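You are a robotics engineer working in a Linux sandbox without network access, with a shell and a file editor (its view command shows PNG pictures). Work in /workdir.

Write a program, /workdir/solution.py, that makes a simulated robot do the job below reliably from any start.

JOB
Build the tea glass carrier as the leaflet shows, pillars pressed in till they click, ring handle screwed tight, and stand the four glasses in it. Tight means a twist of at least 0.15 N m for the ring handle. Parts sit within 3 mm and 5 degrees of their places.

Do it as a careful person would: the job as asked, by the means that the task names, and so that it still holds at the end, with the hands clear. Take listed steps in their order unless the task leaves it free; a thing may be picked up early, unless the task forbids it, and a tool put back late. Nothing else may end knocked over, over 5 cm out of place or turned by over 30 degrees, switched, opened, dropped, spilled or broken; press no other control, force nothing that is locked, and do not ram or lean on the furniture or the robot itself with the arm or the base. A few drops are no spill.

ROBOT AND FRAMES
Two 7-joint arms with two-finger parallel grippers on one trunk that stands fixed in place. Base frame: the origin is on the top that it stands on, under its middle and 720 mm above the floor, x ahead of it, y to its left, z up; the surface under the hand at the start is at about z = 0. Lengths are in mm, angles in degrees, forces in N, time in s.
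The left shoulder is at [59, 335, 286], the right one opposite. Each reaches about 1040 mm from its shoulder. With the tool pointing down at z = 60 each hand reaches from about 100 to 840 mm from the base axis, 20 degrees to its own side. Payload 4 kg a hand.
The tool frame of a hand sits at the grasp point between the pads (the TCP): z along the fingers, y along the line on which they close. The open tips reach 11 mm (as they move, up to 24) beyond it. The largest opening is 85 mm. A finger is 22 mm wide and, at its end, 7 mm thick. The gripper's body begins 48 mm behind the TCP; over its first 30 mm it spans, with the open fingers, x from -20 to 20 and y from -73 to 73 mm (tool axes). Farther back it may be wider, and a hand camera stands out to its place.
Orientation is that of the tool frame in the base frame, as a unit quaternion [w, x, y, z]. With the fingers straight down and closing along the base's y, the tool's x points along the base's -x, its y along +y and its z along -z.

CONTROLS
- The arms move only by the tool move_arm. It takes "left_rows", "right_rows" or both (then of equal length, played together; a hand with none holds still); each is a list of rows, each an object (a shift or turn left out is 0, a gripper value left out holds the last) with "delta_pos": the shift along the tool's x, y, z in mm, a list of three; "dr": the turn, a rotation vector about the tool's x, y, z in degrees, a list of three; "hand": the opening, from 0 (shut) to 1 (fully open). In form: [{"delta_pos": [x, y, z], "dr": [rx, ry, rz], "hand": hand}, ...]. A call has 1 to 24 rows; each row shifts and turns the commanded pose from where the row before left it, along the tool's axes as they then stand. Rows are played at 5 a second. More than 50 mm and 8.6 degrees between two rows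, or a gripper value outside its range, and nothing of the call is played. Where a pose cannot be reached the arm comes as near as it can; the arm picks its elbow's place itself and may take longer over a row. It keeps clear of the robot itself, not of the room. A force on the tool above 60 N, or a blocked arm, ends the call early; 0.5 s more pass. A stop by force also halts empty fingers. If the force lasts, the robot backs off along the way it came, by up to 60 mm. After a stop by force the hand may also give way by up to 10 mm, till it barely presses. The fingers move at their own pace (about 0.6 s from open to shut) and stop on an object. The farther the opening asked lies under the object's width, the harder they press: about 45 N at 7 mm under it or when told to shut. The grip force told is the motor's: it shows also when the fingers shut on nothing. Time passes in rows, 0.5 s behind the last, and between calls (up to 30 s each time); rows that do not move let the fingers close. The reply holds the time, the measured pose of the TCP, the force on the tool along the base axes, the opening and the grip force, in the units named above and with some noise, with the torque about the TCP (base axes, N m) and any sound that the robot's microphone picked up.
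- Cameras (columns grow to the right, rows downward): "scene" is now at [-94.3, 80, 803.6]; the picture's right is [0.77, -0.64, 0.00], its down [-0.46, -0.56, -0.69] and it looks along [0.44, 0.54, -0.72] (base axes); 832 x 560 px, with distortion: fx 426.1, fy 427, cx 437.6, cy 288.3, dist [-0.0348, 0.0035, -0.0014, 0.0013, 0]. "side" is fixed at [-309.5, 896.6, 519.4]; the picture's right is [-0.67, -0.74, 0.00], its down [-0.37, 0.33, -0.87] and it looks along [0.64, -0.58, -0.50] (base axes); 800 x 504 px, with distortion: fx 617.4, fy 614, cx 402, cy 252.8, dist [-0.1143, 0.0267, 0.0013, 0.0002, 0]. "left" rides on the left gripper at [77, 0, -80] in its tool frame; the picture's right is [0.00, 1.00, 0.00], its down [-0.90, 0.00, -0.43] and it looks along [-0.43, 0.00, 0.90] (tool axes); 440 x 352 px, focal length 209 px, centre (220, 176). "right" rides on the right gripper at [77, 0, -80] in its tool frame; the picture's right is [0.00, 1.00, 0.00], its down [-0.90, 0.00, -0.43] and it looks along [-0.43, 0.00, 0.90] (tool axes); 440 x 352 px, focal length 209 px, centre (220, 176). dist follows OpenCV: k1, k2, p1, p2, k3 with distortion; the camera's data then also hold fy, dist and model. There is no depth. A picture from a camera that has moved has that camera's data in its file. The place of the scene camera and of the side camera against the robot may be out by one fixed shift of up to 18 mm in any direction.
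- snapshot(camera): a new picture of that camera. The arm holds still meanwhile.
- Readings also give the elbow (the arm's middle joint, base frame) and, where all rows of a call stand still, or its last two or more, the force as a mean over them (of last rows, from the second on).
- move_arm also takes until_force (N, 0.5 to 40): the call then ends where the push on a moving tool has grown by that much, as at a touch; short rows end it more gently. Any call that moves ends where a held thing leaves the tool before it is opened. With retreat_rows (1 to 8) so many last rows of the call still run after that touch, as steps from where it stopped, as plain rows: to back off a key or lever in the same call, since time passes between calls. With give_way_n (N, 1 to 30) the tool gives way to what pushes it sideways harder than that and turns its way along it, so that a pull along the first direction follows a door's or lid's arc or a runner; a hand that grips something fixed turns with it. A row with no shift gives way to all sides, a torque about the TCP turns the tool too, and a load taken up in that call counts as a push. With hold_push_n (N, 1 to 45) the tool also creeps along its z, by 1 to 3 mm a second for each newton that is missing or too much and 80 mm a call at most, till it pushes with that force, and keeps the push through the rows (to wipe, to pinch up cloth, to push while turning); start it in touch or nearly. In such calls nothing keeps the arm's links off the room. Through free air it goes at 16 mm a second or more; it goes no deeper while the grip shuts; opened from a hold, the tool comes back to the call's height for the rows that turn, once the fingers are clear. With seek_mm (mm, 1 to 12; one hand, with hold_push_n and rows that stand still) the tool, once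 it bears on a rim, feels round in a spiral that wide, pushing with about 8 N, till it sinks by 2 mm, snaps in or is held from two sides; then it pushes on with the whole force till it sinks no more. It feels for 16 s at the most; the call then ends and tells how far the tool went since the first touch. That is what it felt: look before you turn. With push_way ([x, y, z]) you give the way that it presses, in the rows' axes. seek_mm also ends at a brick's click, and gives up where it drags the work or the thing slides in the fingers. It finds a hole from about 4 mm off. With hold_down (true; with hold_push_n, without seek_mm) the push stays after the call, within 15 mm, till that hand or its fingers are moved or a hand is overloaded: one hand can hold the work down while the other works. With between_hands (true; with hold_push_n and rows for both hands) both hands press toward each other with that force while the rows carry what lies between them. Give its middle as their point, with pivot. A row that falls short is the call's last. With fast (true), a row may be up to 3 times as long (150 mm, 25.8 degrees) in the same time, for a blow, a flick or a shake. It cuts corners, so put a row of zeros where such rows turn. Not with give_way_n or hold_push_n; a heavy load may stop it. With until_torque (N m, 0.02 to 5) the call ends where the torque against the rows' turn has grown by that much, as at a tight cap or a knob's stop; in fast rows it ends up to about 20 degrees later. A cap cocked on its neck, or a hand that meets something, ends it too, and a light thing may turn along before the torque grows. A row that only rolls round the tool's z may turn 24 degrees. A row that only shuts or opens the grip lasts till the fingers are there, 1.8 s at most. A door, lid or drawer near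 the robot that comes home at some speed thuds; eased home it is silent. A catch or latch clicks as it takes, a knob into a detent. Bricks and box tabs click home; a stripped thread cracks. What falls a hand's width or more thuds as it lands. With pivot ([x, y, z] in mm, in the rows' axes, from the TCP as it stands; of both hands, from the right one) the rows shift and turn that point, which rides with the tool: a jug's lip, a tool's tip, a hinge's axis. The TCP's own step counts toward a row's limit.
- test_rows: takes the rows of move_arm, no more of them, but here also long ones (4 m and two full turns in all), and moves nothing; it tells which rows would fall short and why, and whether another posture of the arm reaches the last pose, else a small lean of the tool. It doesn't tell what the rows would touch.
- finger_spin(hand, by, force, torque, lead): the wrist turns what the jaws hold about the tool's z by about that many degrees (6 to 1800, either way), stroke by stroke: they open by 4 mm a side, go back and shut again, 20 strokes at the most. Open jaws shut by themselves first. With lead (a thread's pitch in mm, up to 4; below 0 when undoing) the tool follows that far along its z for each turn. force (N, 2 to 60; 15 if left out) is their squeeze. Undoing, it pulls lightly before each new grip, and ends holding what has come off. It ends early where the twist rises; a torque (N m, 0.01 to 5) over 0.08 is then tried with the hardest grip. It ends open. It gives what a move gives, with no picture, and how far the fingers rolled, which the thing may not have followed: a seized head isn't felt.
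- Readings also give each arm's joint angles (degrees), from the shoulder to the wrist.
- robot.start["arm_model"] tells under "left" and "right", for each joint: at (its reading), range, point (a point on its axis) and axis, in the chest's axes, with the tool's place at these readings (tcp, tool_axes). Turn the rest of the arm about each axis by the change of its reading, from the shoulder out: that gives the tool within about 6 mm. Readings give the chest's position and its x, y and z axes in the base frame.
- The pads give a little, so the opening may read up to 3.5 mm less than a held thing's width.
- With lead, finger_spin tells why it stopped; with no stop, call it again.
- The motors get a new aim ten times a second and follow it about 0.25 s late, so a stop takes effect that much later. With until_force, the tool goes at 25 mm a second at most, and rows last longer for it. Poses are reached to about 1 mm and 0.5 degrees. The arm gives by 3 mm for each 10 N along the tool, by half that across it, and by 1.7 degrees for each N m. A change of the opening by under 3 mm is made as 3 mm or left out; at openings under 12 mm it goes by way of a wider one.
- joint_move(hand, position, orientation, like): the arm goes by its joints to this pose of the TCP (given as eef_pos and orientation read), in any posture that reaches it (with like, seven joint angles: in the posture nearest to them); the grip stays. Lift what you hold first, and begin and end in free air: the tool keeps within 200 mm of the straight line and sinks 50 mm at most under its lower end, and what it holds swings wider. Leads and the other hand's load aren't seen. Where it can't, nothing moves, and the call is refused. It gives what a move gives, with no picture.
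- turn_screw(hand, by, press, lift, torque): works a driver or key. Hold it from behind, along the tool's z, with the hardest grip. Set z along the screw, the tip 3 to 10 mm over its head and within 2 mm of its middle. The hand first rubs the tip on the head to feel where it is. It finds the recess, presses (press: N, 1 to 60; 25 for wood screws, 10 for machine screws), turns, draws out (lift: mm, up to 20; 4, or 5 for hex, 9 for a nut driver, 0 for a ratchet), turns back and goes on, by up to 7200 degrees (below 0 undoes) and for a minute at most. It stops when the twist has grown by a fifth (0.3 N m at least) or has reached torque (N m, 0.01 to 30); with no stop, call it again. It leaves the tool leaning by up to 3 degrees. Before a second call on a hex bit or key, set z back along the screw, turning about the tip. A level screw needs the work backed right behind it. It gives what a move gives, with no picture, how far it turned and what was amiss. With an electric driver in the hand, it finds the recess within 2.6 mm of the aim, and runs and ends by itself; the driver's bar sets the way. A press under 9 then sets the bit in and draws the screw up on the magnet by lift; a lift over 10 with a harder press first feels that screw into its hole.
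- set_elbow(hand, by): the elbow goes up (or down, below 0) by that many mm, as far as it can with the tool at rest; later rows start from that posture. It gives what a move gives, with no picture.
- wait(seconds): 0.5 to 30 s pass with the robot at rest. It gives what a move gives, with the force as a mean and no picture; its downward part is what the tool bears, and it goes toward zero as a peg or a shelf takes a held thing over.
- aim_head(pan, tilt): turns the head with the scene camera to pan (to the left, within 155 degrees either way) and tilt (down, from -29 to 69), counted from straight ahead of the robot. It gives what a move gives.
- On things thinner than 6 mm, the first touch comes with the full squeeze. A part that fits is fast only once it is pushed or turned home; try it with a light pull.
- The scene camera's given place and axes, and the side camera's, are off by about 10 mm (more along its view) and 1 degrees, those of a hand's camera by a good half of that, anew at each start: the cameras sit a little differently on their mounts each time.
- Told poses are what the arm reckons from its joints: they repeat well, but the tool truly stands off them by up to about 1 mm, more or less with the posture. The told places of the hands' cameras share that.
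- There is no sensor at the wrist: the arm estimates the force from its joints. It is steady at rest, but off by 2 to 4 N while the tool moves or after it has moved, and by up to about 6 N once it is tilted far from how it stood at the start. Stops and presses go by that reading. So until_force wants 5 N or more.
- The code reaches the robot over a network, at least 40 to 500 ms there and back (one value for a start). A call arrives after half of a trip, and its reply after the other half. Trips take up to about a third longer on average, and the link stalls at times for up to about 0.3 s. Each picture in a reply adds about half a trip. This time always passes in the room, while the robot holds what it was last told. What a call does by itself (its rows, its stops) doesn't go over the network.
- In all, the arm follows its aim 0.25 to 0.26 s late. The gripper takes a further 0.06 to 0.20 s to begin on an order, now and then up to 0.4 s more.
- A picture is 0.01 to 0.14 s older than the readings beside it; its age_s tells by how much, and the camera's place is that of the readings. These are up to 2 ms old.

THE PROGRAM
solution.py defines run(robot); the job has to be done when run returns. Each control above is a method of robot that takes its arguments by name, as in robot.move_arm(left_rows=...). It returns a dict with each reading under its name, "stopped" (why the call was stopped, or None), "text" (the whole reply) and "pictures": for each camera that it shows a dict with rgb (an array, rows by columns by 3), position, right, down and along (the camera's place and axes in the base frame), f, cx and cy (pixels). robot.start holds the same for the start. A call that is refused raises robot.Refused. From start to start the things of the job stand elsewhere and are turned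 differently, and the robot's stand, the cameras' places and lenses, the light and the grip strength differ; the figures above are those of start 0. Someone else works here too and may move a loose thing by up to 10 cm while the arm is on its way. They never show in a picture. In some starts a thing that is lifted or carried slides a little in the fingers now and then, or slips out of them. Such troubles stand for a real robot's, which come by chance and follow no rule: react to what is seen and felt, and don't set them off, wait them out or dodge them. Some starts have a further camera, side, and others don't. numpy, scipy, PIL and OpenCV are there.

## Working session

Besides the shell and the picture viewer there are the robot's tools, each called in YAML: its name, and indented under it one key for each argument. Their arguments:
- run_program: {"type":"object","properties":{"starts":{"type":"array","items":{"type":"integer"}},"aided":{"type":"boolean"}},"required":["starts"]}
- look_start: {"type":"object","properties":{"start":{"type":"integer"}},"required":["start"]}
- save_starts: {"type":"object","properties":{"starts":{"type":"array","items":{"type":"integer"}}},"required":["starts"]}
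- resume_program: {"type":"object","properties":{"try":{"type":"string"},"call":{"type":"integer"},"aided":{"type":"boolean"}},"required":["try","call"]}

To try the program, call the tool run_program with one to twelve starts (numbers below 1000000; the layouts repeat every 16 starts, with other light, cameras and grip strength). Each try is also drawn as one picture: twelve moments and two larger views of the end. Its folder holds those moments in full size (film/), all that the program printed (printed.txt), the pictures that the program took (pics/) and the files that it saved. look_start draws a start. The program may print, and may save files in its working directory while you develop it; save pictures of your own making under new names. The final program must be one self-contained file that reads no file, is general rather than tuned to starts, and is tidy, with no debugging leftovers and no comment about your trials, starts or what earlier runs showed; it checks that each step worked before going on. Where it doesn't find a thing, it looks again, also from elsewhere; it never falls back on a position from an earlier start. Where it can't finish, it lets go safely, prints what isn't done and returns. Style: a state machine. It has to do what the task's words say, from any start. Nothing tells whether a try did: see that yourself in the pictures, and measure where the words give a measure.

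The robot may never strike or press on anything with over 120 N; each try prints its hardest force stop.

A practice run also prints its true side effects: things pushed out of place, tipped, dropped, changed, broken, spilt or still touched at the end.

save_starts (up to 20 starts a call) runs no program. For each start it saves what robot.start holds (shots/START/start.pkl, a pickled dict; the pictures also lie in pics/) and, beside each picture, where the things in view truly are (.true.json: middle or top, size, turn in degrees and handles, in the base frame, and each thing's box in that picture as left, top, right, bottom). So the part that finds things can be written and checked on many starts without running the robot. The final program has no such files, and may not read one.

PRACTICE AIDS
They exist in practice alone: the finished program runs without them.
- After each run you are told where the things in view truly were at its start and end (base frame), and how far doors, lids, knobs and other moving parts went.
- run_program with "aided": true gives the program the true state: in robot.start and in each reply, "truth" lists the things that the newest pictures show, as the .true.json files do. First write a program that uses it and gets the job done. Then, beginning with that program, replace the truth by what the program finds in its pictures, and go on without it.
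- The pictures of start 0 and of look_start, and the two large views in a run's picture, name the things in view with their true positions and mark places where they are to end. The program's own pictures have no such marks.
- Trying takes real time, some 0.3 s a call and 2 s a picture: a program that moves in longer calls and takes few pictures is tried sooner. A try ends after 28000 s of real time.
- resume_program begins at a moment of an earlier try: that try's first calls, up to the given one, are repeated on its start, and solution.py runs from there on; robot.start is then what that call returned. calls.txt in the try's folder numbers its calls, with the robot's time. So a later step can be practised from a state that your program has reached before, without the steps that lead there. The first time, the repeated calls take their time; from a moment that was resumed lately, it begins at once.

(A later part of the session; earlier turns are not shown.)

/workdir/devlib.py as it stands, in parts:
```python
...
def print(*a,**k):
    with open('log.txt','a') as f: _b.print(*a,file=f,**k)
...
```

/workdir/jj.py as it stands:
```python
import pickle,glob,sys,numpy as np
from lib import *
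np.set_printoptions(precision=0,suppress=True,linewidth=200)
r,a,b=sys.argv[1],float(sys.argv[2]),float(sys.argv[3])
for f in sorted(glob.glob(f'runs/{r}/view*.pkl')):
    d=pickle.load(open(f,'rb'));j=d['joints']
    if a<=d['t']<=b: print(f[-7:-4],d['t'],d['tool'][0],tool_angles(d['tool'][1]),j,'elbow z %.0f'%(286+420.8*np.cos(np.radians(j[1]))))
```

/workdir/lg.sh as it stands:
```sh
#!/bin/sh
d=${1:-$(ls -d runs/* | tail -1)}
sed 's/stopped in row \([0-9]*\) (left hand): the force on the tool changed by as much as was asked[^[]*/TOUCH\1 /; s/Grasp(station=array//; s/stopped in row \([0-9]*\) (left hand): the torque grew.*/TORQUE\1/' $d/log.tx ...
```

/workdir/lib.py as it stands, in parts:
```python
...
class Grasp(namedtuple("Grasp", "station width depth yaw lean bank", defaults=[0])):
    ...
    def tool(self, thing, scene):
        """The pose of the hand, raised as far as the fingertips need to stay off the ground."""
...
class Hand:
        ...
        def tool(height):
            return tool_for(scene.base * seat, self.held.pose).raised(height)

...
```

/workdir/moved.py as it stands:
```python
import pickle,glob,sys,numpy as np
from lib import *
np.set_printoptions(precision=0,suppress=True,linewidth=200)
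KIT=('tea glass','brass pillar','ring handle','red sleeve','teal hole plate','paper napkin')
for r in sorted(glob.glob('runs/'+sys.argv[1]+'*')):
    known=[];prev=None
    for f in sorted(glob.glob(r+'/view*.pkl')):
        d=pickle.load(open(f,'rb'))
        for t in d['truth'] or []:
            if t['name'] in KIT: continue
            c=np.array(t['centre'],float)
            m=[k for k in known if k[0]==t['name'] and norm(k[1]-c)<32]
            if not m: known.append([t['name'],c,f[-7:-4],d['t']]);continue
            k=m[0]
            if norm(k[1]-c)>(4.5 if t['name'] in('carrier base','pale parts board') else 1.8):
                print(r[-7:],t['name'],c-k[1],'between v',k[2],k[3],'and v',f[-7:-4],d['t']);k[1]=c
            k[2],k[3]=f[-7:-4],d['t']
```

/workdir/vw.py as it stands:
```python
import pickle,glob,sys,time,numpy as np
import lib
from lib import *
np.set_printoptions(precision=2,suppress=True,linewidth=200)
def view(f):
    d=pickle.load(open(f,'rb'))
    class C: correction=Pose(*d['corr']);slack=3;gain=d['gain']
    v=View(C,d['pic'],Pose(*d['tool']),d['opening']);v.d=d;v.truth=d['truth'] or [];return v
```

run_program:
  starts: [72,74,75,77,73,76,78,79,64,65,67,91]
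  aided: true

```text
start 72: the program ran to its end; ended at 1112 s after 693 calls; force stops 0; side effects: none; picture: runs/018_start72/film.png
truly, at the start (base frame, mm): teal hole plate middle [249.0, 225.0, 22.0], turned -90.0 degrees; red sleeve middle [472.0, 67.0, 34.0], turned -93.0 degrees; tea glass middle [210.0, 406.0, 52.0], turned -8.0 degrees; tea glass middle [291.0, 364.0, 52.0], turned -104.0 degrees; tea glass middle [382.0, 395.0, 52.0], turned -141.0 degrees; tea glass middle [499.0, 361.0, 52.0], turned -157.0 degrees; brass pillar middle [217.0, 107.0, 41.0], turned -90.0 degrees; brass pillar middle [217.0, 52.0, 41.0], turned -90.0 degrees; brass pillar middle [272.0, 107.0, 41.0], turned -90.0 degrees; brass pillar middle [272.0, 52.0, 41.0], turned -90.0 degrees; ring handle middle [421.0, 104.0, 18.0], turned 96.0 degrees; mug middle [383.0, 575.0, 124.0], turned -128.0 degrees; tea cup middle [473.0, 581.0, 116.0], turned -97.0 degrees; serving tray middle [450.0, 650.0, 100.0], turned -90.0 degrees; mug middle [314.0, 582.0, 124.0], turned -114.0 degrees; tea cup middle [547.0, 573.0, 116.0], turned -92.0 degrees
truly, at the end (base frame, mm): teal hole plate middle [434.0, 221.0, 74.0], turned -85.0 degrees; red sleeve middle [434.0, 221.0, 102.0], turned -74.0 degrees; tea glass middle [398.0, 177.0, 72.0], turned -124.0 degrees; tea glass middle [469.0, 265.0, 72.0], turned -116.0 degrees; tea glass middle [390.0, 256.0, 72.0], turned -96.0 degrees; tea glass middle [478.0, 184.0, 72.0], turned 53.0 degrees; brass pillar middle [428.0, 285.0, 49.0], turned -70.0 degrees; brass pillar middle [497.0, 226.0, 49.0], turned -40.0 degrees; brass pillar middle [438.0, 158.0, 49.0], turned -58.0 degrees; brass pillar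 middle [369.0, 216.0, 49.0], turned -71.0 degrees; ring handle middle [433.0, 221.0, 157.0], turned -139.0 degrees; carrier base middle [433.0, 221.0, 73.0], turned -85.0 degrees; glass carrier leaflet middle [665.0, 225.0, 133.0], turned -90.0 degrees; pale parts board middle [344.0, 224.0, 11.0], turned -90.0 degrees; tea bag middle [382.0, -325.0, 4.0], turned 24.0 degrees; saucer middle [275.0, -270.0, 9.0], turned -90.0 degrees

start 74: the program ran to its end; ended at 744 s after 587 calls; force stops 0; side effects: none; picture: runs/018_start74/film.png
truly, at the start (base frame, mm): teal hole plate middle [249.0, 225.0, 22.0], turned -90.0 degrees; red sleeve middle [500.0, 86.0, 34.0], turned -162.0 degrees; tea glass middle [125.0, 426.0, 23.0], turned 79.0 degrees; tea glass middle [299.0, 380.0, 52.0], turned -90.0 degrees; tea glass middle [403.0, 367.0, 52.0], turned -70.0 degrees; tea glass middle [480.0, 350.0, 52.0], turned 83.0 degrees; brass pillar middle [217.0, 107.0, 41.0], turned -90.0 degrees; brass pillar middle [217.0, 52.0, 41.0], turned -90.0 degrees; brass pillar middle [272.0, 107.0, 41.0], turned -90.0 degrees; brass pillar middle [272.0, 52.0, 41.0], turned -90.0 degrees; ring handle middle [401.0, 61.0, 18.0], turned 77.0 degrees; mug middle [383.0, 575.0, 124.0], turned -128.0 degrees; mug middle [314.0, 582.0, 124.0], turned -114.0 degrees; tea cup middle [473.0, 581.0, 116.0], turned -97.0 degrees; tea cup middle [547.0, 573.0, 116.0], turned -92.0 degrees; serving tray middle [450.0, 650.0, 100.0], turned -90.0 degrees
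truly, at the end (base frame, mm): teal hole plate middle [433.0, 223.0, 74.0], turned -89.0 degrees; red sleeve middle [433.0, 223.0, 102.0], turned -146.0 degrees; tea glass middle [125.0, 429.0, 23.0], turned 76.0 degrees; tea glass middle [474.0, 263.0, 72.0], turned -119.0 degrees; tea glass middle [475.0, 183.0, 72.0], turned -130.0 degrees; tea glass middle [392.0, 263.0, 72.0], turned 158.0 degrees; brass pillar middle [497.0, 224.0, 49.0], turned -59.0 degrees; brass pillar middle [369.0, 222.0, 49.0], turned -89.0 degrees; brass pillar middle [433.0, 159.0, 49.0], turned -74.0 degrees; brass pillar middle [432.0, 287.0, 49.0], turned -179.0 degrees; ring handle middle [433.0, 223.0, 157.0], turned -133.0 degrees; mug middle [314.0, 582.0, 124.0], turned -114.0 degrees; mug middle [383.0, 575.0, 124.0], turned -128.0 degrees; tea bag middle [382.0, -325.0, 4.0], turned 24.0 degrees; saucer middle [275.0, -270.0, 9.0], turned -90.0 degrees; milk jug middle [480.0, -200.0, 50.0], turned 60.0 degrees

start 75: the program ran to its end; ended at 804 s after 653 calls; force stops 0; side effects: none; picture: runs/018_start75/film.png
truly, at the start (base frame, mm): teal hole plate middle [199.0, 175.0, 22.0], turned -90.0 degrees; red sleeve middle [371.0, 57.0, 34.0], turned -5.0 degrees; tea glass middle [164.0, 330.0, 52.0], turned -90.0 degrees; tea glass middle [249.0, 330.0, 52.0], turned -90.0 degrees; tea glass middle [341.0, 356.0, 52.0], turned 85.0 degrees; tea glass middle [500.0, 345.0, 43.0], turned -17.0 degrees; brass pillar middle [167.0, 57.0, 41.0], turned -90.0 degrees; brass pillar middle [167.0, 2.0, 41.0], turned -90.0 degrees; brass pillar middle [222.0, 57.0, 41.0], turned -90.0 degrees; brass pillar middle [222.0, 2.0, 41.0], turned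 -90.0 degrees; ring handle middle [454.0, -10.0, 18.0], turned 34.0 degrees; tea cup middle [423.0, 531.0, 116.0], turned -97.0 degrees; mug middle [333.0, 525.0, 124.0], turned -128.0 degrees; tea cup middle [497.0, 523.0, 116.0], turned -92.0 degrees; mug middle [264.0, 532.0, 124.0], turned -114.0 degrees; serving tray middle [400.0, 600.0, 100.0], turned -90.0 degrees
truly, at the end (base frame, mm): teal hole plate middle [381.0, 171.0, 74.0], turned -89.0 degrees; red sleeve middle [381.0, 171.0, 102.0], turned 10.0 degrees; tea glass middle [341.0, 129.0, 72.0], turned 150.0 degrees; tea glass middle [421.0, 132.0, 72.0], turned -120.0 degrees; tea glass middle [419.0, 213.0, 72.0], turned 131.0 degrees; tea glass middle [340.0, 209.0, 72.0], turned 63.0 degrees; brass pillar middle [380.0, 236.0, 49.0], turned -15.0 degrees; brass pillar middle [444.0, 172.0, 49.0], turned -15.0 degrees; brass pillar middle [381.0, 108.0, 49.0], turned -75.0 degrees; brass pillar middle [316.0, 171.0, 49.0], turned -74.0 degrees; ring handle middle [380.0, 172.0, 157.0], turned -154.0 degrees; carrier base middle [380.0, 172.0, 73.0], turned -90.0 degrees; pale parts board middle [293.0, 174.0, 11.0], turned -90.0 degrees; milk jug middle [430.0, -250.0, 50.0], turned 60.0 degrees; tea bag middle [332.0, -375.0, 4.0], turned 24.0 degrees; glass carrier leaflet middle [615.0, 175.0, 133.0], turned -90.0 degrees

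start 77: the program ran to its end; ended at 916 s after 607 calls; force stops 0; side effects: none; picture: runs/018_start77/film.png
truly, at the start (base frame, mm): teal hole plate middle [199.0, 175.0, 22.0], turned -90.0 degrees; red sleeve middle [456.0, -23.0, 34.0], turned -152.0 degrees; tea glass middle [164.0, 330.0, 52.0], turned -90.0 degrees; tea glass middle [249.0, 330.0, 52.0], turned -90.0 degrees; tea glass middle [334.0, 302.0, 52.0], turned -172.0 degrees; tea glass middle [433.0, 322.0, 52.0], turned 47.0 degrees; brass pillar middle [167.0, 57.0, 41.0], turned -90.0 degrees; brass pillar middle [167.0, 2.0, 41.0], turned -90.0 degrees; brass pillar middle [222.0, 57.0, 41.0], turned -90.0 degrees; brass pillar middle [222.0, 2.0, 41.0], turned -90.0 degrees; ring handle middle [400.0, -20.0, 18.0], turned -85.0 degrees; tea cup middle [422.0, 531.0, 116.0], turned -97.0 degrees; mug middle [333.0, 525.0, 124.0], turned -128.0 degrees; tea cup middle [497.0, 524.0, 116.0], turned -92.0 degrees; mug middle [264.0, 532.0, 124.0], turned -114.0 degrees; serving tray middle [400.0, 600.0, 100.0], turned -90.0 degrees
truly, at the end (base frame, mm): teal hole plate middle [379.0, 175.0, 74.0], turned -90.0 degrees; red sleeve middle [379.0, 174.0, 102.0], turned -137.0 degrees; tea glass middle [339.0, 215.0, 72.0], turned 30.0 degrees; tea glass middle [419.0, 134.0, 72.0], turned -165.0 degrees; tea glass middle [420.0, 214.0, 72.0], turned 157.0 degrees; tea glass middle [339.0, 134.0, 72.0], turned -118.0 degrees; brass pillar middle [379.0, 238.0, 49.0], turned -59.0 degrees; brass pillar middle [444.0, 174.0, 49.0], turned 0.0 degrees; brass pillar middle [380.0, 110.0, 49.0], turned -75.0 degrees; brass pillar middle [316.0, 174.0, 49.0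], turned -75.0 degrees; ring handle middle [380.0, 174.0, 157.0], turned -143.0 degrees; carrier base middle [380.0, 174.0, 73.0], turned -90.0 degrees; pale parts board middle [293.0, 174.0, 11.0], turned -90.0 degrees; milk jug middle [430.0, -250.0, 50.0], turned 60.0 degrees; tea bag middle [332.0, -375.0, 4.0], turned 24.0 degrees; glass carrier leaflet middle [615.0, 175.0, 133.0], turned -90.0 degrees

start 73: the program ran to its end; ended at 1258 s after 903 calls; force stops 0; side effects: none; picture: runs/018_start73/film.png
truly, at the start (base frame, mm): teal hole plate middle [249.0, 225.0, 22.0], turned -90.0 degrees; red sleeve middle [458.0, 107.0, 34.0], turned -41.0 degrees; tea glass middle [189.0, 365.0, 52.0], turned -70.0 degrees; tea glass middle [290.0, 358.0, 52.0], turned -179.0 degrees; tea glass middle [384.0, 380.0, 52.0], turned -90.0 degrees; tea glass middle [508.0, 390.0, 52.0], turned -79.0 degrees; brass pillar middle [217.0, 107.0, 41.0], turned -90.0 degrees; brass pillar middle [217.0, 52.0, 41.0], turned -90.0 degrees; brass pillar middle [272.0, 107.0, 41.0], turned -90.0 degrees; brass pillar middle [272.0, 52.0, 41.0], turned -90.0 degrees; ring handle middle [511.0, 8.0, 10.0], turned -45.0 degrees; mug middle [383.0, 575.0, 124.0], turned -128.0 degrees; mug middle [314.0, 582.0, 124.0], turned -114.0 degrees; tea cup middle [472.0, 581.0, 116.0], turned -97.0 degrees; tea cup middle [547.0, 574.0, 116.0], turned -92.0 degrees; serving tray middle [450.0, 650.0, 100.0], turned -90.0 degrees
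truly, at the end (base frame, mm): teal hole plate middle [427.0, 226.0, 74.0], turned -91.0 degrees; red sleeve middle [427.0, 226.0, 102.0], turned -27.0 degrees; tea glass middle [468.0, 265.0, 72.0], turned -48.0 degrees; tea glass middle [387.0, 267.0, 72.0], turned -134.0 degrees; tea glass middle [386.0, 185.0, 72.0], turned -120.0 degrees; tea glass middle [466.0, 183.0, 72.0], turned -135.0 degrees; brass pillar middle [363.0, 226.0, 49.0], turned -90.0 degrees; brass pillar middle [428.0, 289.0, 49.0], turned -15.0 degrees; brass pillar middle [427.0, 161.0, 49.0], turned -76.0 degrees; brass pillar middle [491.0, 224.0, 49.0], turned -45.0 degrees; ring handle middle [427.0, 225.0, 157.0], turned -112.0 degrees; carrier base middle [427.0, 225.0, 73.0], turned -91.0 degrees; pale parts board middle [342.0, 225.0, 11.0], turned -90.0 degrees; glass carrier leaflet middle [665.0, 225.0, 133.0], turned -90.0 degrees; tea bag middle [382.0, -325.0, 4.0], turned 24.0 degrees; saucer middle [275.0, -270.0, 9.0], turned -90.0 degrees

start 76: the program ran to its end; ended at 961 s after 602 calls; force stops 0; side effects: none; picture: runs/018_start76/film.png
truly, at the start (base frame, mm): teal hole plate middle [249.0, 225.0, 22.0], turned -90.0 degrees; red sleeve middle [494.0, 94.0, 34.0], turned -4.0 degrees; tea glass middle [211.0, 393.0, 52.0], turned 101.0 degrees; tea glass middle [312.0, 362.0, 52.0], turned -84.0 degrees; tea glass middle [396.0, 403.0, 52.0], turned 17.0 degrees; tea glass middle [497.0, 344.0, 52.0], turned -170.0 degrees; brass pillar middle [217.0, 107.0, 41.0], turned -90.0 degrees; brass pillar middle [217.0, 52.0, 41.0], turned -90.0 degrees; brass pillar middle [272.0, 107.0, 41.0], turned -90.0 degrees; brass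 pillar middle [272.0, 52.0, 41.0], turned -90.0 degrees; ring handle middle [397.0, 91.0, 18.0], turned 149.0 degrees; tea cup middle [473.0, 581.0, 116.0], turned -97.0 degrees; mug middle [383.0, 575.0, 124.0], turned -128.0 degrees; tea cup middle [547.0, 573.0, 116.0], turned -92.0 degrees; serving tray middle [450.0, 650.0, 100.0], turned -90.0 degrees; peanut packet middle [550.0, 710.0, 128.0], turned -91.0 degrees
truly, at the end (base frame, mm): teal hole plate middle [431.0, 224.0, 74.0], turned -98.0 degrees; red sleeve middle [431.0, 224.0, 102.0], turned 3.0 degrees; tea glass middle [386.0, 190.0, 72.0], turned -57.0 degrees; tea glass middle [397.0, 269.0, 72.0], turned -62.0 degrees; tea glass middle [474.0, 257.0, 72.0], turned -66.0 degrees; tea glass middle [464.0, 179.0, 72.0], turned 107.0 degrees; brass pillar middle [439.0, 287.0, 49.0], turned -83.0 degrees; brass pillar middle [494.0, 215.0, 49.0], turned -53.0 degrees; brass pillar middle [422.0, 160.0, 49.0], turned -83.0 degrees; brass pillar middle [367.0, 232.0, 49.0], turned -83.0 degrees; ring handle middle [430.0, 223.0, 157.0], turned -139.0 degrees; carrier base middle [430.0, 223.0, 73.0], turned -97.0 degrees; glass carrier leaflet middle [665.0, 225.0, 133.0], turned -90.0 degrees; pale parts board middle [343.0, 225.0, 11.0], turned -90.0 degrees; tea bag middle [382.0, -325.0, 4.0], turned 24.0 degrees; saucer middle [275.0, -270.0, 9.0], turned -90.0 degrees

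start 78: the program ran to its end; ended at 873 s after 638 calls; force stops 0; side effects: none; picture: runs/018_start78/film.png
truly, at the start (base frame, mm): teal hole plate middle [249.0, 225.0, 22.0], turned -90.0 degrees; red sleeve middle [481.0, 23.0, 34.0], turned 160.0 degrees; tea glass middle [208.0, 344.0, 52.0], turned 3.0 degrees; tea glass middle [299.0, 380.0, 52.0], turned -90.0 degrees; tea glass middle [392.0, 359.0, 52.0], turned -61.0 degrees; tea glass middle [548.0, 378.0, 43.0], turned -100.0 degrees; brass pillar middle [217.0, 107.0, 41.0], turned -90.0 degrees; brass pillar middle [217.0, 52.0, 41.0], turned -90.0 degrees; brass pillar middle [272.0, 107.0, 41.0], turned -90.0 degrees; brass pillar middle [272.0, 52.0, 41.0], turned -90.0 degrees; ring handle middle [526.0, 59.0, 13.0], turned -76.0 degrees; mug middle [383.0, 575.0, 124.0], turned -128.0 degrees; tea cup middle [473.0, 581.0, 116.0], turned -97.0 degrees; tea cup middle [547.0, 573.0, 116.0], turned -92.0 degrees; mug middle [314.0, 582.0, 124.0], turned -114.0 degrees; serving tray middle [450.0, 650.0, 100.0], turned -90.0 degrees
truly, at the end (base frame, mm): teal hole plate middle [433.0, 224.0, 74.0], turned -89.0 degrees; red sleeve middle [433.0, 224.0, 102.0], turned 174.0 degrees; tea glass middle [473.0, 184.0, 72.0], turned -26.0 degrees; tea glass middle [472.0, 263.0, 72.0], turned -120.0 degrees; tea glass middle [391.0, 265.0, 72.0], turned -31.0 degrees; tea glass middle [392.0, 185.0, 72.0], turned 93.0 degrees; brass pillar middle [368.0, 224.0, 49.0], turned -90.0 degrees; brass pillar middle [496.0, 225.0, 49.0], turned -44.0 degrees; brass pillar middle [432.0, 160.0, 49.0], turned -74.0 degrees; brass pillar middle [432.0, 288.0, 49.0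], turned 31.0 degrees; ring handle middle [432.0, 224.0, 157.0], turned -128.0 degrees; carrier base middle [432.0, 224.0, 73.0], turned -90.0 degrees; glass carrier leaflet middle [666.0, 225.0, 133.0], turned -90.0 degrees; pale parts board middle [344.0, 224.0, 11.0], turned -90.0 degrees; tea bag middle [382.0, -325.0, 4.0], turned 24.0 degrees; saucer middle [275.0, -270.0, 9.0], turned -90.0 degrees

start 79: the program ran to its end; ended at 1201 s after 769 calls; force stops 0; side effects: none; picture: runs/018_start79/film.png
truly, at the start (base frame, mm): teal hole plate middle [249.0, 225.0, 22.0], turned -90.0 degrees; red sleeve middle [499.0, 113.0, 34.0], turned 28.0 degrees; tea glass middle [130.0, 406.0, 23.0], turned 108.0 degrees; tea glass middle [299.0, 380.0, 52.0], turned -90.0 degrees; tea glass middle [420.0, 386.0, 52.0], turned -36.0 degrees; tea glass middle [506.0, 340.0, 52.0], turned 0.0 degrees; brass pillar middle [217.0, 107.0, 41.0], turned -90.0 degrees; brass pillar middle [217.0, 52.0, 41.0], turned -90.0 degrees; brass pillar middle [272.0, 107.0, 41.0], turned -90.0 degrees; brass pillar middle [272.0, 52.0, 41.0], turned -90.0 degrees; ring handle middle [484.0, 20.0, 13.0], turned -171.0 degrees; mug middle [383.0, 575.0, 124.0], turned -128.0 degrees; tea cup middle [472.0, 581.0, 116.0], turned -97.0 degrees; mug middle [314.0, 582.0, 124.0], turned -114.0 degrees; serving tray middle [450.0, 650.0, 100.0], turned -90.0 degrees; mixture packet middle [483.0, 720.0, 108.0], turned 178.0 degrees
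truly, at the end (base frame, mm): teal hole plate middle [433.0, 225.0, 74.0], turned -88.0 degrees; red sleeve middle [433.0, 225.0, 102.0], turned 46.0 degrees; tea glass middle [393.0, 184.0, 72.0], turned 41.0 degrees; tea glass middle [471.0, 268.0, 72.0], turned -118.0 degrees; tea glass middle [393.0, 264.0, 72.0], turned -14.0 degrees; tea glass middle [476.0, 186.0, 72.0], turned -134.0 degrees; brass pillar middle [496.0, 227.0, 49.0], turned -43.0 degrees; brass pillar middle [368.0, 222.0, 49.0], turned -88.0 degrees; brass pillar middle [435.0, 161.0, 49.0], turned -73.0 degrees; brass pillar middle [430.0, 289.0, 49.0], turned -43.0 degrees; ring handle middle [432.0, 225.0, 157.0], turned -143.0 degrees; carrier base middle [432.0, 225.0, 73.0], turned -88.0 degrees; glass carrier leaflet middle [665.0, 225.0, 133.0], turned -90.0 degrees; pale parts board middle [344.0, 225.0, 11.0], turned -90.0 degrees; tea bag middle [382.0, -325.0, 4.0], turned 24.0 degrees; saucer middle [275.0, -270.0, 9.0], turned -90.0 degrees

start 64: the program ran to its end; ended at 1794 s after 1068 calls; force stops 0; side effects: none; picture: runs/018_start64/film.png
truly, at the start (base frame, mm): teal hole plate middle [249.0, 425.0, 22.0], turned -90.0 degrees; red sleeve middle [504.0, 252.0, 34.0], turned 98.0 degrees; tea glass middle [107.0, 595.0, 23.0], turned 92.0 degrees; tea glass middle [309.0, 605.0, 52.0], turned 90.0 degrees; tea glass middle [384.0, 580.0, 52.0], turned -90.0 degrees; tea glass middle [551.0, 562.0, 44.0], turned -165.0 degrees; brass pillar middle [217.0, 307.0, 41.0], turned -90.0 degrees; brass pillar middle [217.0, 252.0, 41.0], turned -90.0 degrees; brass pillar middle [272.0, 307.0, 41.0], turned -90.0 degrees; brass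 pillar middle [272.0, 252.0, 41.0], turned -90.0 degrees; ring handle middle [397.0, 287.0, 18.0], turned -47.0 degrees; milk jug middle [480.0, 0.0, 50.0], turned 60.0 degrees; carrier base middle [429.0, 425.0, 73.0], turned -90.0 degrees; sugar bowl lid middle [550.0, 125.0, 76.0], turned -90.0 degrees; pale parts board middle [342.0, 425.0, 11.0], turned -90.0 degrees; teaspoon middle [380.0, 90.0, 7.0], turned 93.0 degrees
truly, at the end (base frame, mm): teal hole plate middle [427.0, 425.0, 74.0], turned -87.0 degrees; red sleeve middle [427.0, 424.0, 102.0], turned 131.0 degrees; tea glass middle [391.0, 382.0, 72.0], turned -75.0 degrees; tea glass middle [468.0, 387.0, 72.0], turned 48.0 degrees; tea glass middle [386.0, 464.0, 72.0], turned -107.0 degrees; tea glass middle [464.0, 468.0, 72.0], turned -167.0 degrees; brass pillar middle [424.0, 489.0, 49.0], turned -72.0 degrees; brass pillar middle [364.0, 421.0, 49.0], turned 93.0 degrees; brass pillar middle [431.0, 361.0, 49.0], turned -72.0 degrees; brass pillar middle [492.0, 428.0, 49.0], turned -58.0 degrees; ring handle middle [428.0, 425.0, 157.0], turned 88.0 degrees; carrier base middle [428.0, 425.0, 73.0], turned -87.0 degrees; mug middle [383.0, 775.0, 124.0], turned -128.0 degrees; tea cup middle [473.0, 781.0, 116.0], turned -97.0 degrees; glass carrier leaflet middle [665.0, 425.0, 133.0], turned -90.0 degrees; pale parts board middle [342.0, 425.0, 11.0], turned -90.0 degrees

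start 65: the program ran to its end; ended at 900 s after 674 calls; force stops 0; side effects: none; picture: runs/018_start65/film.png
truly, at the start (base frame, mm): teal hole plate middle [249.0, 225.0, 22.0], turned -90.0 degrees; red sleeve middle [538.0, 137.0, 25.0], turned -114.0 degrees; tea glass middle [185.0, 398.0, 52.0], turned -70.0 degrees; tea glass middle [299.0, 380.0, 52.0], turned -90.0 degrees; tea glass middle [384.0, 380.0, 52.0], turned -90.0 degrees; tea glass middle [469.0, 380.0, 52.0], turned -90.0 degrees; brass pillar middle [217.0, 107.0, 41.0], turned -90.0 degrees; brass pillar middle [217.0, 52.0, 41.0], turned -90.0 degrees; brass pillar middle [272.0, 107.0, 41.0], turned -90.0 degrees; brass pillar middle [272.0, 52.0, 41.0], turned -90.0 degrees; ring handle middle [514.0, 49.0, 13.0], turned -149.0 degrees; tea cup middle [473.0, 581.0, 116.0], turned -97.0 degrees; mug middle [383.0, 575.0, 124.0], turned -128.0 degrees; tea cup middle [547.0, 573.0, 116.0], turned -92.0 degrees; serving tray middle [450.0, 650.0, 100.0], turned -90.0 degrees; peanut packet middle [550.0, 710.0, 128.0], turned -91.0 degrees
truly, at the end (base frame, mm): teal hole plate middle [433.0, 222.0, 74.0], turned -90.0 degrees; red sleeve middle [433.0, 222.0, 102.0], turned -116.0 degrees; tea glass middle [392.0, 182.0, 72.0], turned 139.0 degrees; tea glass middle [473.0, 261.0, 72.0], turned -92.0 degrees; tea glass middle [392.0, 261.0, 72.0], turned -106.0 degrees; tea glass middle [473.0, 180.0, 72.0], turned -150.0 degrees; brass pillar middle [368.0, 222.0, 49.0], turned -90.0 degrees; brass pillar middle [496.0, 222.0, 49.0], turned -45.0 degrees; brass pillar middle [432.0, 158.0, 49.0], turned -76.0 degrees; brass pillar middle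 [432.0, 286.0, 49.0], turned -46.0 degrees; ring handle middle [432.0, 222.0, 157.0], turned -139.0 degrees; carrier base middle [432.0, 222.0, 73.0], turned -90.0 degrees; glass carrier leaflet middle [665.0, 225.0, 133.0], turned -90.0 degrees; pale parts board middle [344.0, 224.0, 11.0], turned -90.0 degrees; tea bag middle [382.0, -325.0, 4.0], turned 24.0 degrees; saucer middle [275.0, -270.0, 9.0], turned -90.0 degrees

start 67: the program ran to its end; ended at 971 s after 770 calls; force stops 0; side effects: none; picture: runs/018_start67/film.png
truly, at the start (base frame, mm): teal hole plate middle [249.0, 175.0, 22.0], turned -90.0 degrees; red sleeve middle [537.0, 20.0, 11.0], turned -89.0 degrees; tea glass middle [206.0, 338.0, 52.0], turned -95.0 degrees; tea glass middle [299.0, 330.0, 52.0], turned -90.0 degrees; tea glass middle [429.0, 292.0, 52.0], turned -175.0 degrees; tea glass middle [546.0, 319.0, 43.0], turned 79.0 degrees; brass pillar middle [217.0, 57.0, 41.0], turned -90.0 degrees; brass pillar middle [217.0, 2.0, 41.0], turned -90.0 degrees; brass pillar middle [272.0, 57.0, 41.0], turned -90.0 degrees; brass pillar middle [272.0, 2.0, 41.0], turned -90.0 degrees; ring handle middle [411.0, 0.0, 18.0], turned 146.0 degrees; mug middle [383.0, 525.0, 124.0], turned -128.0 degrees; tea cup middle [473.0, 531.0, 116.0], turned -97.0 degrees; mug middle [314.0, 532.0, 124.0], turned -114.0 degrees; tea cup middle [547.0, 523.0, 116.0], turned -92.0 degrees; serving tray middle [450.0, 600.0, 100.0], turned -90.0 degrees
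truly, at the end (base frame, mm): teal hole plate middle [432.0, 175.0, 74.0], turned -85.0 degrees; red sleeve middle [432.0, 174.0, 102.0], turned 84.0 degrees; tea glass middle [475.0, 137.0, 72.0], turned -120.0 degrees; tea glass middle [389.0, 211.0, 72.0], turned -42.0 degrees; tea glass middle [468.0, 218.0, 72.0], turned 175.0 degrees; tea glass middle [396.0, 130.0, 72.0], turned -69.0 degrees; brass pillar middle [495.0, 180.0, 49.0], turned -85.0 degrees; brass pillar middle [426.0, 238.0, 49.0], turned 5.0 degrees; brass pillar middle [437.0, 111.0, 49.0], turned -70.0 degrees; brass pillar middle [368.0, 169.0, 49.0], turned -70.0 degrees; ring handle middle [431.0, 175.0, 157.0], turned -151.0 degrees; carrier base middle [431.0, 175.0, 73.0], turned -85.0 degrees; pale parts board middle [345.0, 174.0, 11.0], turned -90.0 degrees; milk jug middle [480.0, -250.0, 50.0], turned 60.0 degrees; glass carrier leaflet middle [662.0, 173.0, 133.0], turned -90.0 degrees; saucer middle [275.0, -320.0, 9.0], turned -90.0 degrees

start 91: the program ran to its end; ended at 866 s after 653 calls; force stops 0; side effects: none; picture: runs/018_start91/film.png
truly, at the start (base frame, mm): teal hole plate middle [199.0, 175.0, 22.0], turned -90.0 degrees; red sleeve middle [371.0, 57.0, 34.0], turned -5.0 degrees; tea glass middle [164.0, 330.0, 52.0], turned -90.0 degrees; tea glass middle [249.0, 330.0, 52.0], turned -90.0 degrees; tea glass middle [341.0, 356.0, 52.0], turned 85.0 degrees; tea glass middle [500.0, 345.0, 43.0], turned -17.0 degrees; brass pillar middle [167.0, 57.0, 41.0], turned -90.0 degrees; brass pillar middle [167.0, 2.0, 41.0], turned -90.0 degrees; brass pillar middle [222.0, 57.0, 41.0], turned -90.0 degrees; brass pillar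 middle [222.0, 2.0, 41.0], turned -90.0 degrees; ring handle middle [454.0, -10.0, 18.0], turned 34.0 degrees; mug middle [333.0, 525.0, 124.0], turned -128.0 degrees; mug middle [264.0, 532.0, 124.0], turned -114.0 degrees; tea cup middle [423.0, 531.0, 116.0], turned -97.0 degrees; tea cup middle [497.0, 523.0, 116.0], turned -92.0 degrees; serving tray middle [400.0, 600.0, 100.0], turned -90.0 degrees
truly, at the end (base frame, mm): teal hole plate middle [377.0, 173.0, 74.0], turned -89.0 degrees; red sleeve middle [378.0, 172.0, 102.0], turned 11.0 degrees; tea glass middle [338.0, 132.0, 72.0], turned 151.0 degrees; tea glass middle [419.0, 134.0, 72.0], turned -120.0 degrees; tea glass middle [417.0, 214.0, 72.0], turned 131.0 degrees; tea glass middle [337.0, 213.0, 72.0], turned 64.0 degrees; brass pillar middle [314.0, 172.0, 49.0], turned -89.0 degrees; brass pillar middle [442.0, 174.0, 49.0], turned -44.0 degrees; brass pillar middle [379.0, 109.0, 49.0], turned -75.0 degrees; brass pillar middle [377.0, 237.0, 49.0], turned -43.0 degrees; ring handle middle [378.0, 173.0, 157.0], turned -159.0 degrees; carrier base middle [378.0, 173.0, 73.0], turned -89.0 degrees; pale parts board middle [293.0, 174.0, 11.0], turned -90.0 degrees; glass carrier leaflet middle [615.0, 175.0, 133.0], turned -90.0 degrees; milk jug middle [430.0, -250.0, 50.0], turned 60.0 degrees; tea bag middle [332.0, -375.0, 4.0], turned 24.0 degrees
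```

```bash
cd /workdir; grep -a -E "Setback|HEARD|UNW|Not done|is built" runs/018*/log.txt | sed 's/runs.018_start//; s/.log.txt//' | cut -c1-170 | uniq -c; python3 moved.py 018; ./lg.sh runs/018_start74 | tail -60 | grep -a -v -E "^held|true-est|^base|^elbow" | cut -c1-140
```

```text
      1 64:Setback: the move was stopped (stopped in row 3 (left hand): the held thing left the tool; the commanded pose is now the measured one).
      1 64:UNWIND [ 70.3 -14.7 127.2 129.  -33.6  48.1  81.9]
      1 64:UNWOUND [12.1 -0.6 29.9 88.4  0.2 92.2  1.3] [361.5 424.9 409.2]
      1 64:UNWIND [106.9 -47.1 128.8  81.7   4.5  84.7  84.8]
      1 64:UNWOUND [ 1.1 -0.2 18.9 88.1  0.  92.2  1.1] [361.5 425.1 408.9]
      1 64:Setback: the move was stopped (stopped in row 5 (left hand): the held thing left the tool; the commanded pose is now the measured one).
      1 64:Setback: the move was stopped (stopped in row 4 (left hand): the held thing left the tool; the commanded pose is now the measured one).
      1 64:UNWIND [-129.6   40.     6.8  121.5  -38.8   62.1  168.5]
      1 64:UNWOUND [-41.8   0.9 -24.5  87.    0.5  92.    0.6] [361.5 424.7 408.9]
      1 64:UNWIND [-126.9   39.6   -8.6  135.7  -52.    33.   167. ]
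      1 64:UNWOUND [-22.7   0.3  -4.9  87.6   0.   92.1   1.2] [360.9 425.  408.5]
      1 64:The carrier is built and the four glasses stand in it.
      1 65:Setback: the glass is not where it was.
      1 65:UNWIND [131.6 -18.9  99.5  82.8  18.5  94.1 -30.6]
      1 65:UNWOUND [39.5  0.2 20.7 87.6 -0.1 92.1  1.2] [362.3 224.5 409.1]
      1 65:The carrier is built and the four glasses stand in it.
      1 67:Setback: the glass is not where it was.
      1 67:The carrier is built and the four glasses stand in it.
      1 72:Setback: the move was stopped (stopped in row 5 (left hand): the held thing left the tool; the commanded pose is now the measured one).
      1 72:UNWIND [135.7 -39.6 119.7  90.8  23.7  92.8  99.3]
      1 72:UNWOUND [39.5  0.2 20.8 87.6 -0.1 92.1  1.4] [362.2 224.6 409.1]
      1 72:UNWIND [131.5 -44.5 136.3  71.1   8.2  88.6  68.9]
      1 72:UNWOUND [22.6  0.8  3.9 87.  -0.2 92.3  1.3] [362.9 225.3 408.9]
      1 72:The carrier is built and the four glasses stand in it.
      2 73:Setback: the hand finds no way to the ring handle.
      1 73:Setback: the fingers met something on their way to the ring handle.
      1 73:Setback: the hand finds no way to the ring handle.
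      1 73:UNWIND [127.5 -41.7 111.1  95.3  14.4  72.9  43.1]
      1 73:UNWOUND [23.2  0.6  4.4 87.2  0.  92.2  1.4] [361.6 225.5 408.9]
      1 73:The carrier is built and the four glasses stand in it.
      1 74:UNWIND [ 80.4 -37.3 156.3 142.   12.2  33.3  80.8]
      1 74:Setback: it found no way there; nothing moved.
      9 74:Setback: a pose is out of reach.
      1 74:UNWIND [ 91.6   7.6 175.   99.   -5.3 117.5  98.6]
      1 74:Not done: 1 x glass.
      1 75:The carrier is built and the four glasses stand in it.
      1 76:The carrier is built and the four glasses stand in it.
      1 77:The carrier is built and the four glasses stand in it.
      1 78:The carrier is built and the four glasses stand in it.
      1 79:Setback: the glass is not where it was.
      1 79:The carrier is built and the four glasses stand in it.
      1 91:The carrier is built and the four glasses stand in it.
start72 carrier base [ 4. -4.  0.] between v 096 841.8 and v 097 861.2
refit glass [481.81 349.52  51.5 ] d [ 2.19 -1.09 -0.  ] tilt 0.0 sup 0.98 n 57 score 0.73
MOUNT cost 1.155450634804073
plan MOUNT ([ 0.,  0., 32.]), width=54, depth=12, yaw=225, lean=-10, bank=0)
refit glass [482.07 349.13  51.49] d [ 0.27 -0.39 -0.  ] tilt 0.0 sup 0.90 n 121 score 0.64
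refit glass [482.07 348.81  51.49] d [-0.01 -0.32 -0.01] tilt 0.0 sup 0.86 n 189 score 0.62
gripped 53.3 22.9 [2.1 0.2 0.6] [0.07 0.12 0.34]
== mount 641.4
goal (array([393.1 , 262.35,  71.66]), 76)
lower [-0.57  0.44 -0.41] [ 0.5 -0.3  1.6] TOUCH14 []
== check 659.8
seated? glass 1 [ 0.29 -0.53 -1.29] tilt 1.0 score 0.65
rim 0.80
== fetch 662.2
refit glass [123.81 425.54  23.06] d [ 0.49 -0.01  0.66] tilt 84.6 sup 0.80 n 254 score 0.50
STAND cost 100.0
LAY cost 6.160065375325236
plan LAY ([0., 0., 0.]), width=48, depth=14, yaw=0, lean=10, bank=28)
refit glass [123.94 425.57  23.15] d [0.13 0.03 0.09] tilt 84.8 sup 0.78 n 333 score 0.51
refit glass [124.08 425.45  22.98] d [ 0.13 -0.12 -0.17] tilt 84.7 sup 0.80 n 402 score 0.57
gripped 47.7 25.8 [1.9 0.  1.4] [ 0.03  0.47 -0.18]
== put_down 700.2
goal (array([366.62,  71.74,  32.61]), -150)
UNWIND [ 80.4 -37.3 156.3 142.   12.2  33.3  80.8]
Setback: it found no way there; nothing moved.
== recover 703.0
Setback: a pose is out of reach.
== recover 705.3
Setback: a pose is out of reach.
== recover 707.4
Setback: a pose is out of reach.
== recover 709.5
Setback: a pose is out of reach.
== recover 711.7
Setback: a pose is out of reach.
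== recover 713.8
Setback: a pose is out of reach.
== recover 715.9
Setback: a pose is out of reach.
== recover 718.0
Setback: a pose is out of reach.
== recover 720.1
Setback: a pose is out of reach.
== finish 722.2
goal None
UNWIND [ 91.6   7.6 175.   99.   -5.3 117.5  98.6]
Not done: 1 x glass.
```

```bash
cd /workdir && python3 jj.py 018_start74 660 744; awk '$2>690' runs/018_start74/calls.txt | cut -c1-210 | head -24; python3 - <<'E'
from vw import *
for k in sorted(glob.glob('runs/018_start74/view*.pkl'))[-4:]:
    v=view(k);print(k[-7:],v.d['t'],v.tool.p,v.tool.axis,'wrist',v.tool.p-309.6*v.tool.axis-[59,335,286])
E
```

```text
091 662.2 [400. 250. 192.] [  0.  -0. -60.] [  52.   17.   50.  115.  -16.   54. -114.] elbow z 688
092 665.0 [175. 408. 119.] [  3.  25. -60.] [ 28.  24.  55. 140.  -7.  47. -86.] elbow z 672
093 670.8 [112. 480. 118.] [-23. -10.  60.] [ -39.   34.   72.  138.  -35.   65. -100.] elbow z 634
094 675.4 [176. 443. 118.] [-3. 25. 60.] [  28.   52.   91.  137.  -33.   64. -150.] elbow z 547
095 687.8 [124. 429. 124.] [-30.  -1. 164.] [ 78. -21. 155. 139.   2.  51.  91.] elbow z 679
096 689.5 [124. 429.  81.] [-30.  -1. 164.] [ 78. -31. 154. 141.   8.  40.  84.] elbow z 648
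551 690.5 s move_arm
552 691.5 s move_arm
553 692.4 s move_arm
554 694.8 s move_arm
555 695.8 s move_arm
556 696.7 s move_arm
557 697.7 s move_arm
558 698.8 s move_arm
559 700.2 s move_arm
560 703.0 s move_arm
561 704.4 s move_arm
562 705.3 s move_arm
563 706.6 s move_arm
564 707.4 s move_arm
565 708.8 s move_arm
566 709.5 s move_arm
567 710.9 s move_arm
568 711.7 s move_arm
569 713.0 s move_arm
570 713.8 s move_arm
571 715.1 s move_arm
572 715.9 s move_arm
573 717.2 s move_arm
574 718.0 s move_arm
093.pkl 670.8 [112.1 480.3 117.9] [ 0.17 -0.39 -0.91] wrist [  1.61 265.66 112.46]
094.pkl 675.4 [175.5 443.2 118.5] [-0.42 -0.05 -0.91] wrist [245.42 123.39 113.57]
095.pkl 687.8 [124.  429.3 124.4] [ 0.01 -0.5  -0.87] wrist [ 61.09 248.45 106.87]
096.pkl 689.5 [123.5 428.7  81.3] [ 0.01 -0.5  -0.87] wrist [ 60.59 247.85  63.77]
```

```bash
cd /workdir && ./lg.sh runs/018_start73 | grep -a -v -E "^held|^base|^elbow|^board|^seated|^rim|^twist|== tighten" | awk '/refit ring/{f=1} f' | head -80 | cut -c1-140 | grep -a -v "   glass"
```

```text
refit ring handle [510.88   7.63  10.58] d [-0.29 -1.87 -0.52] tilt 98.7 sup 0.78 n 229 score 0.59
      v55 true-est [ 0.1  0.4 -0.6] tilt 99/98.7
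STAND cost 100.0
LAY cost 100.0
STAND cost 100.0
Setback: the hand finds no way to the ring handle.
== recover 366.2
== survey 372.4
   ring handle [511.97   7.47   8.3 ] 100 0.5
== fetch 432.4
refit ring handle [510.42   8.28   9.81] d [-1.55  0.8   1.51] tilt 97.0 sup 0.82 n 223 score 0.64
      v73 true-est [ 0.6 -0.3  0.2] tilt 99/97.0
STAND cost 100.0
LAY cost 100.0
STAND cost 100.0
Setback: the hand finds no way to the ring handle.
== recover 448.0
== survey 454.2
   ring handle [511.21   8.97  10.76] 102 0.52
== fetch 517.4
refit ring handle [510.6    7.92  11.04] d [-0.62 -1.05  0.28] tilt 98.4 sup 0.79 n 222 score 0.56
      v91 true-est [ 0.4  0.1 -1. ] tilt 99/98.4
STAND cost 100.0
LAY cost 8.777587682748411
plan LAY ([ -0.,  -0., -26.]), width=26, depth=10, yaw=180, lean=30, bank=21)
refit ring handle [510.52   7.93  10.98] d [-0.08  0.01 -0.06] tilt 97.7 sup 0.77 n 301 score 0.61
      v92 true-est [ 0.5  0.1 -1. ] tilt 99/97.7
refit ring handle [510.59   7.81  10.95] d [ 0.07 -0.12 -0.03] tilt 97.2 sup 0.75 n 380 score 0.65
      v93 true-est [ 0.4  0.2 -0.9] tilt 99/97.2
Setback: the fingers met something on their way to the ring handle.
== recover 549.5
== survey 554.9
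   ring handle [510.77   9.16  11.24] 100 0.49
== fetch 623.3
refit ring handle [510.39   8.1   10.12] d [-0.38 -1.06 -1.12] tilt 98.5 sup 0.81 n 224 score 0.63
      v111 true-est [ 0.6 -0.1 -0.1] tilt 99/98.5
STAND cost 100.0
LAY cost 100.0
STAND cost 100.0
Setback: the hand finds no way to the ring handle.
== recover 641.3
== survey 647.5
UNWIND [127.5 -41.7 111.1  95.3  14.4  72.9  43.1]
UNWOUND [23.2  0.6  4.4 87.2  0.  92.2  1.4] [361.6 225.5 408.9]
   ring handle [510.95   8.84  10.64] 101 0.53
== fetch 725.6
refit ring handle [510.65   7.88  10.59] d [-0.3  -0.97 -0.05] tilt 99.1 sup 0.83 n 227 score 0.60
      v129 true-est [ 0.4  0.1 -0.6] tilt 99/99.1
STAND cost 100.0
LAY cost 8.047371652716489
plan LAY ([ -0.,  -0., -26.]), width=26, depth=10, yaw=180, lean=20, bank=14)
refit ring handle [510.65   7.77  10.45] d [ 0.   -0.1  -0.14] tilt 97.7 sup 0.79 n 307 score 0.62
      v130 true-est [ 0.3  0.2 -0.4] tilt 99/97.7
refit ring handle [510.7    7.68  10.1 ] d [ 0.05 -0.09 -0.35] tilt 97.7 sup 0.78 n 386 score 0.68
      v131 true-est [ 0.3  0.3 -0.1] tilt 99/97.7
gripped 25.6 44.3 [0.4 0.7 0.6] [ 0.07  0.2  -0.73]
== put_down 760.1
goal (array([348.17,  48.18,  18.13]), 30)
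      v132 true-est [0.3 0.1 0.7] tilt 103/102.9 moved 0.4
lower [0.82 0.23 2.31] [0.7 0.2 1.4] TOUCH6 []
== fetch 772.9
refit ring handle [348.24  48.49  19.44] d [0.08 0.31 1.31] tilt 100.4 sup 0.93 n 226 score 0.74
      v135 true-est [ 0.8 -0.5 -0.4] tilt 100/100.4
STAND cost 100.0
```

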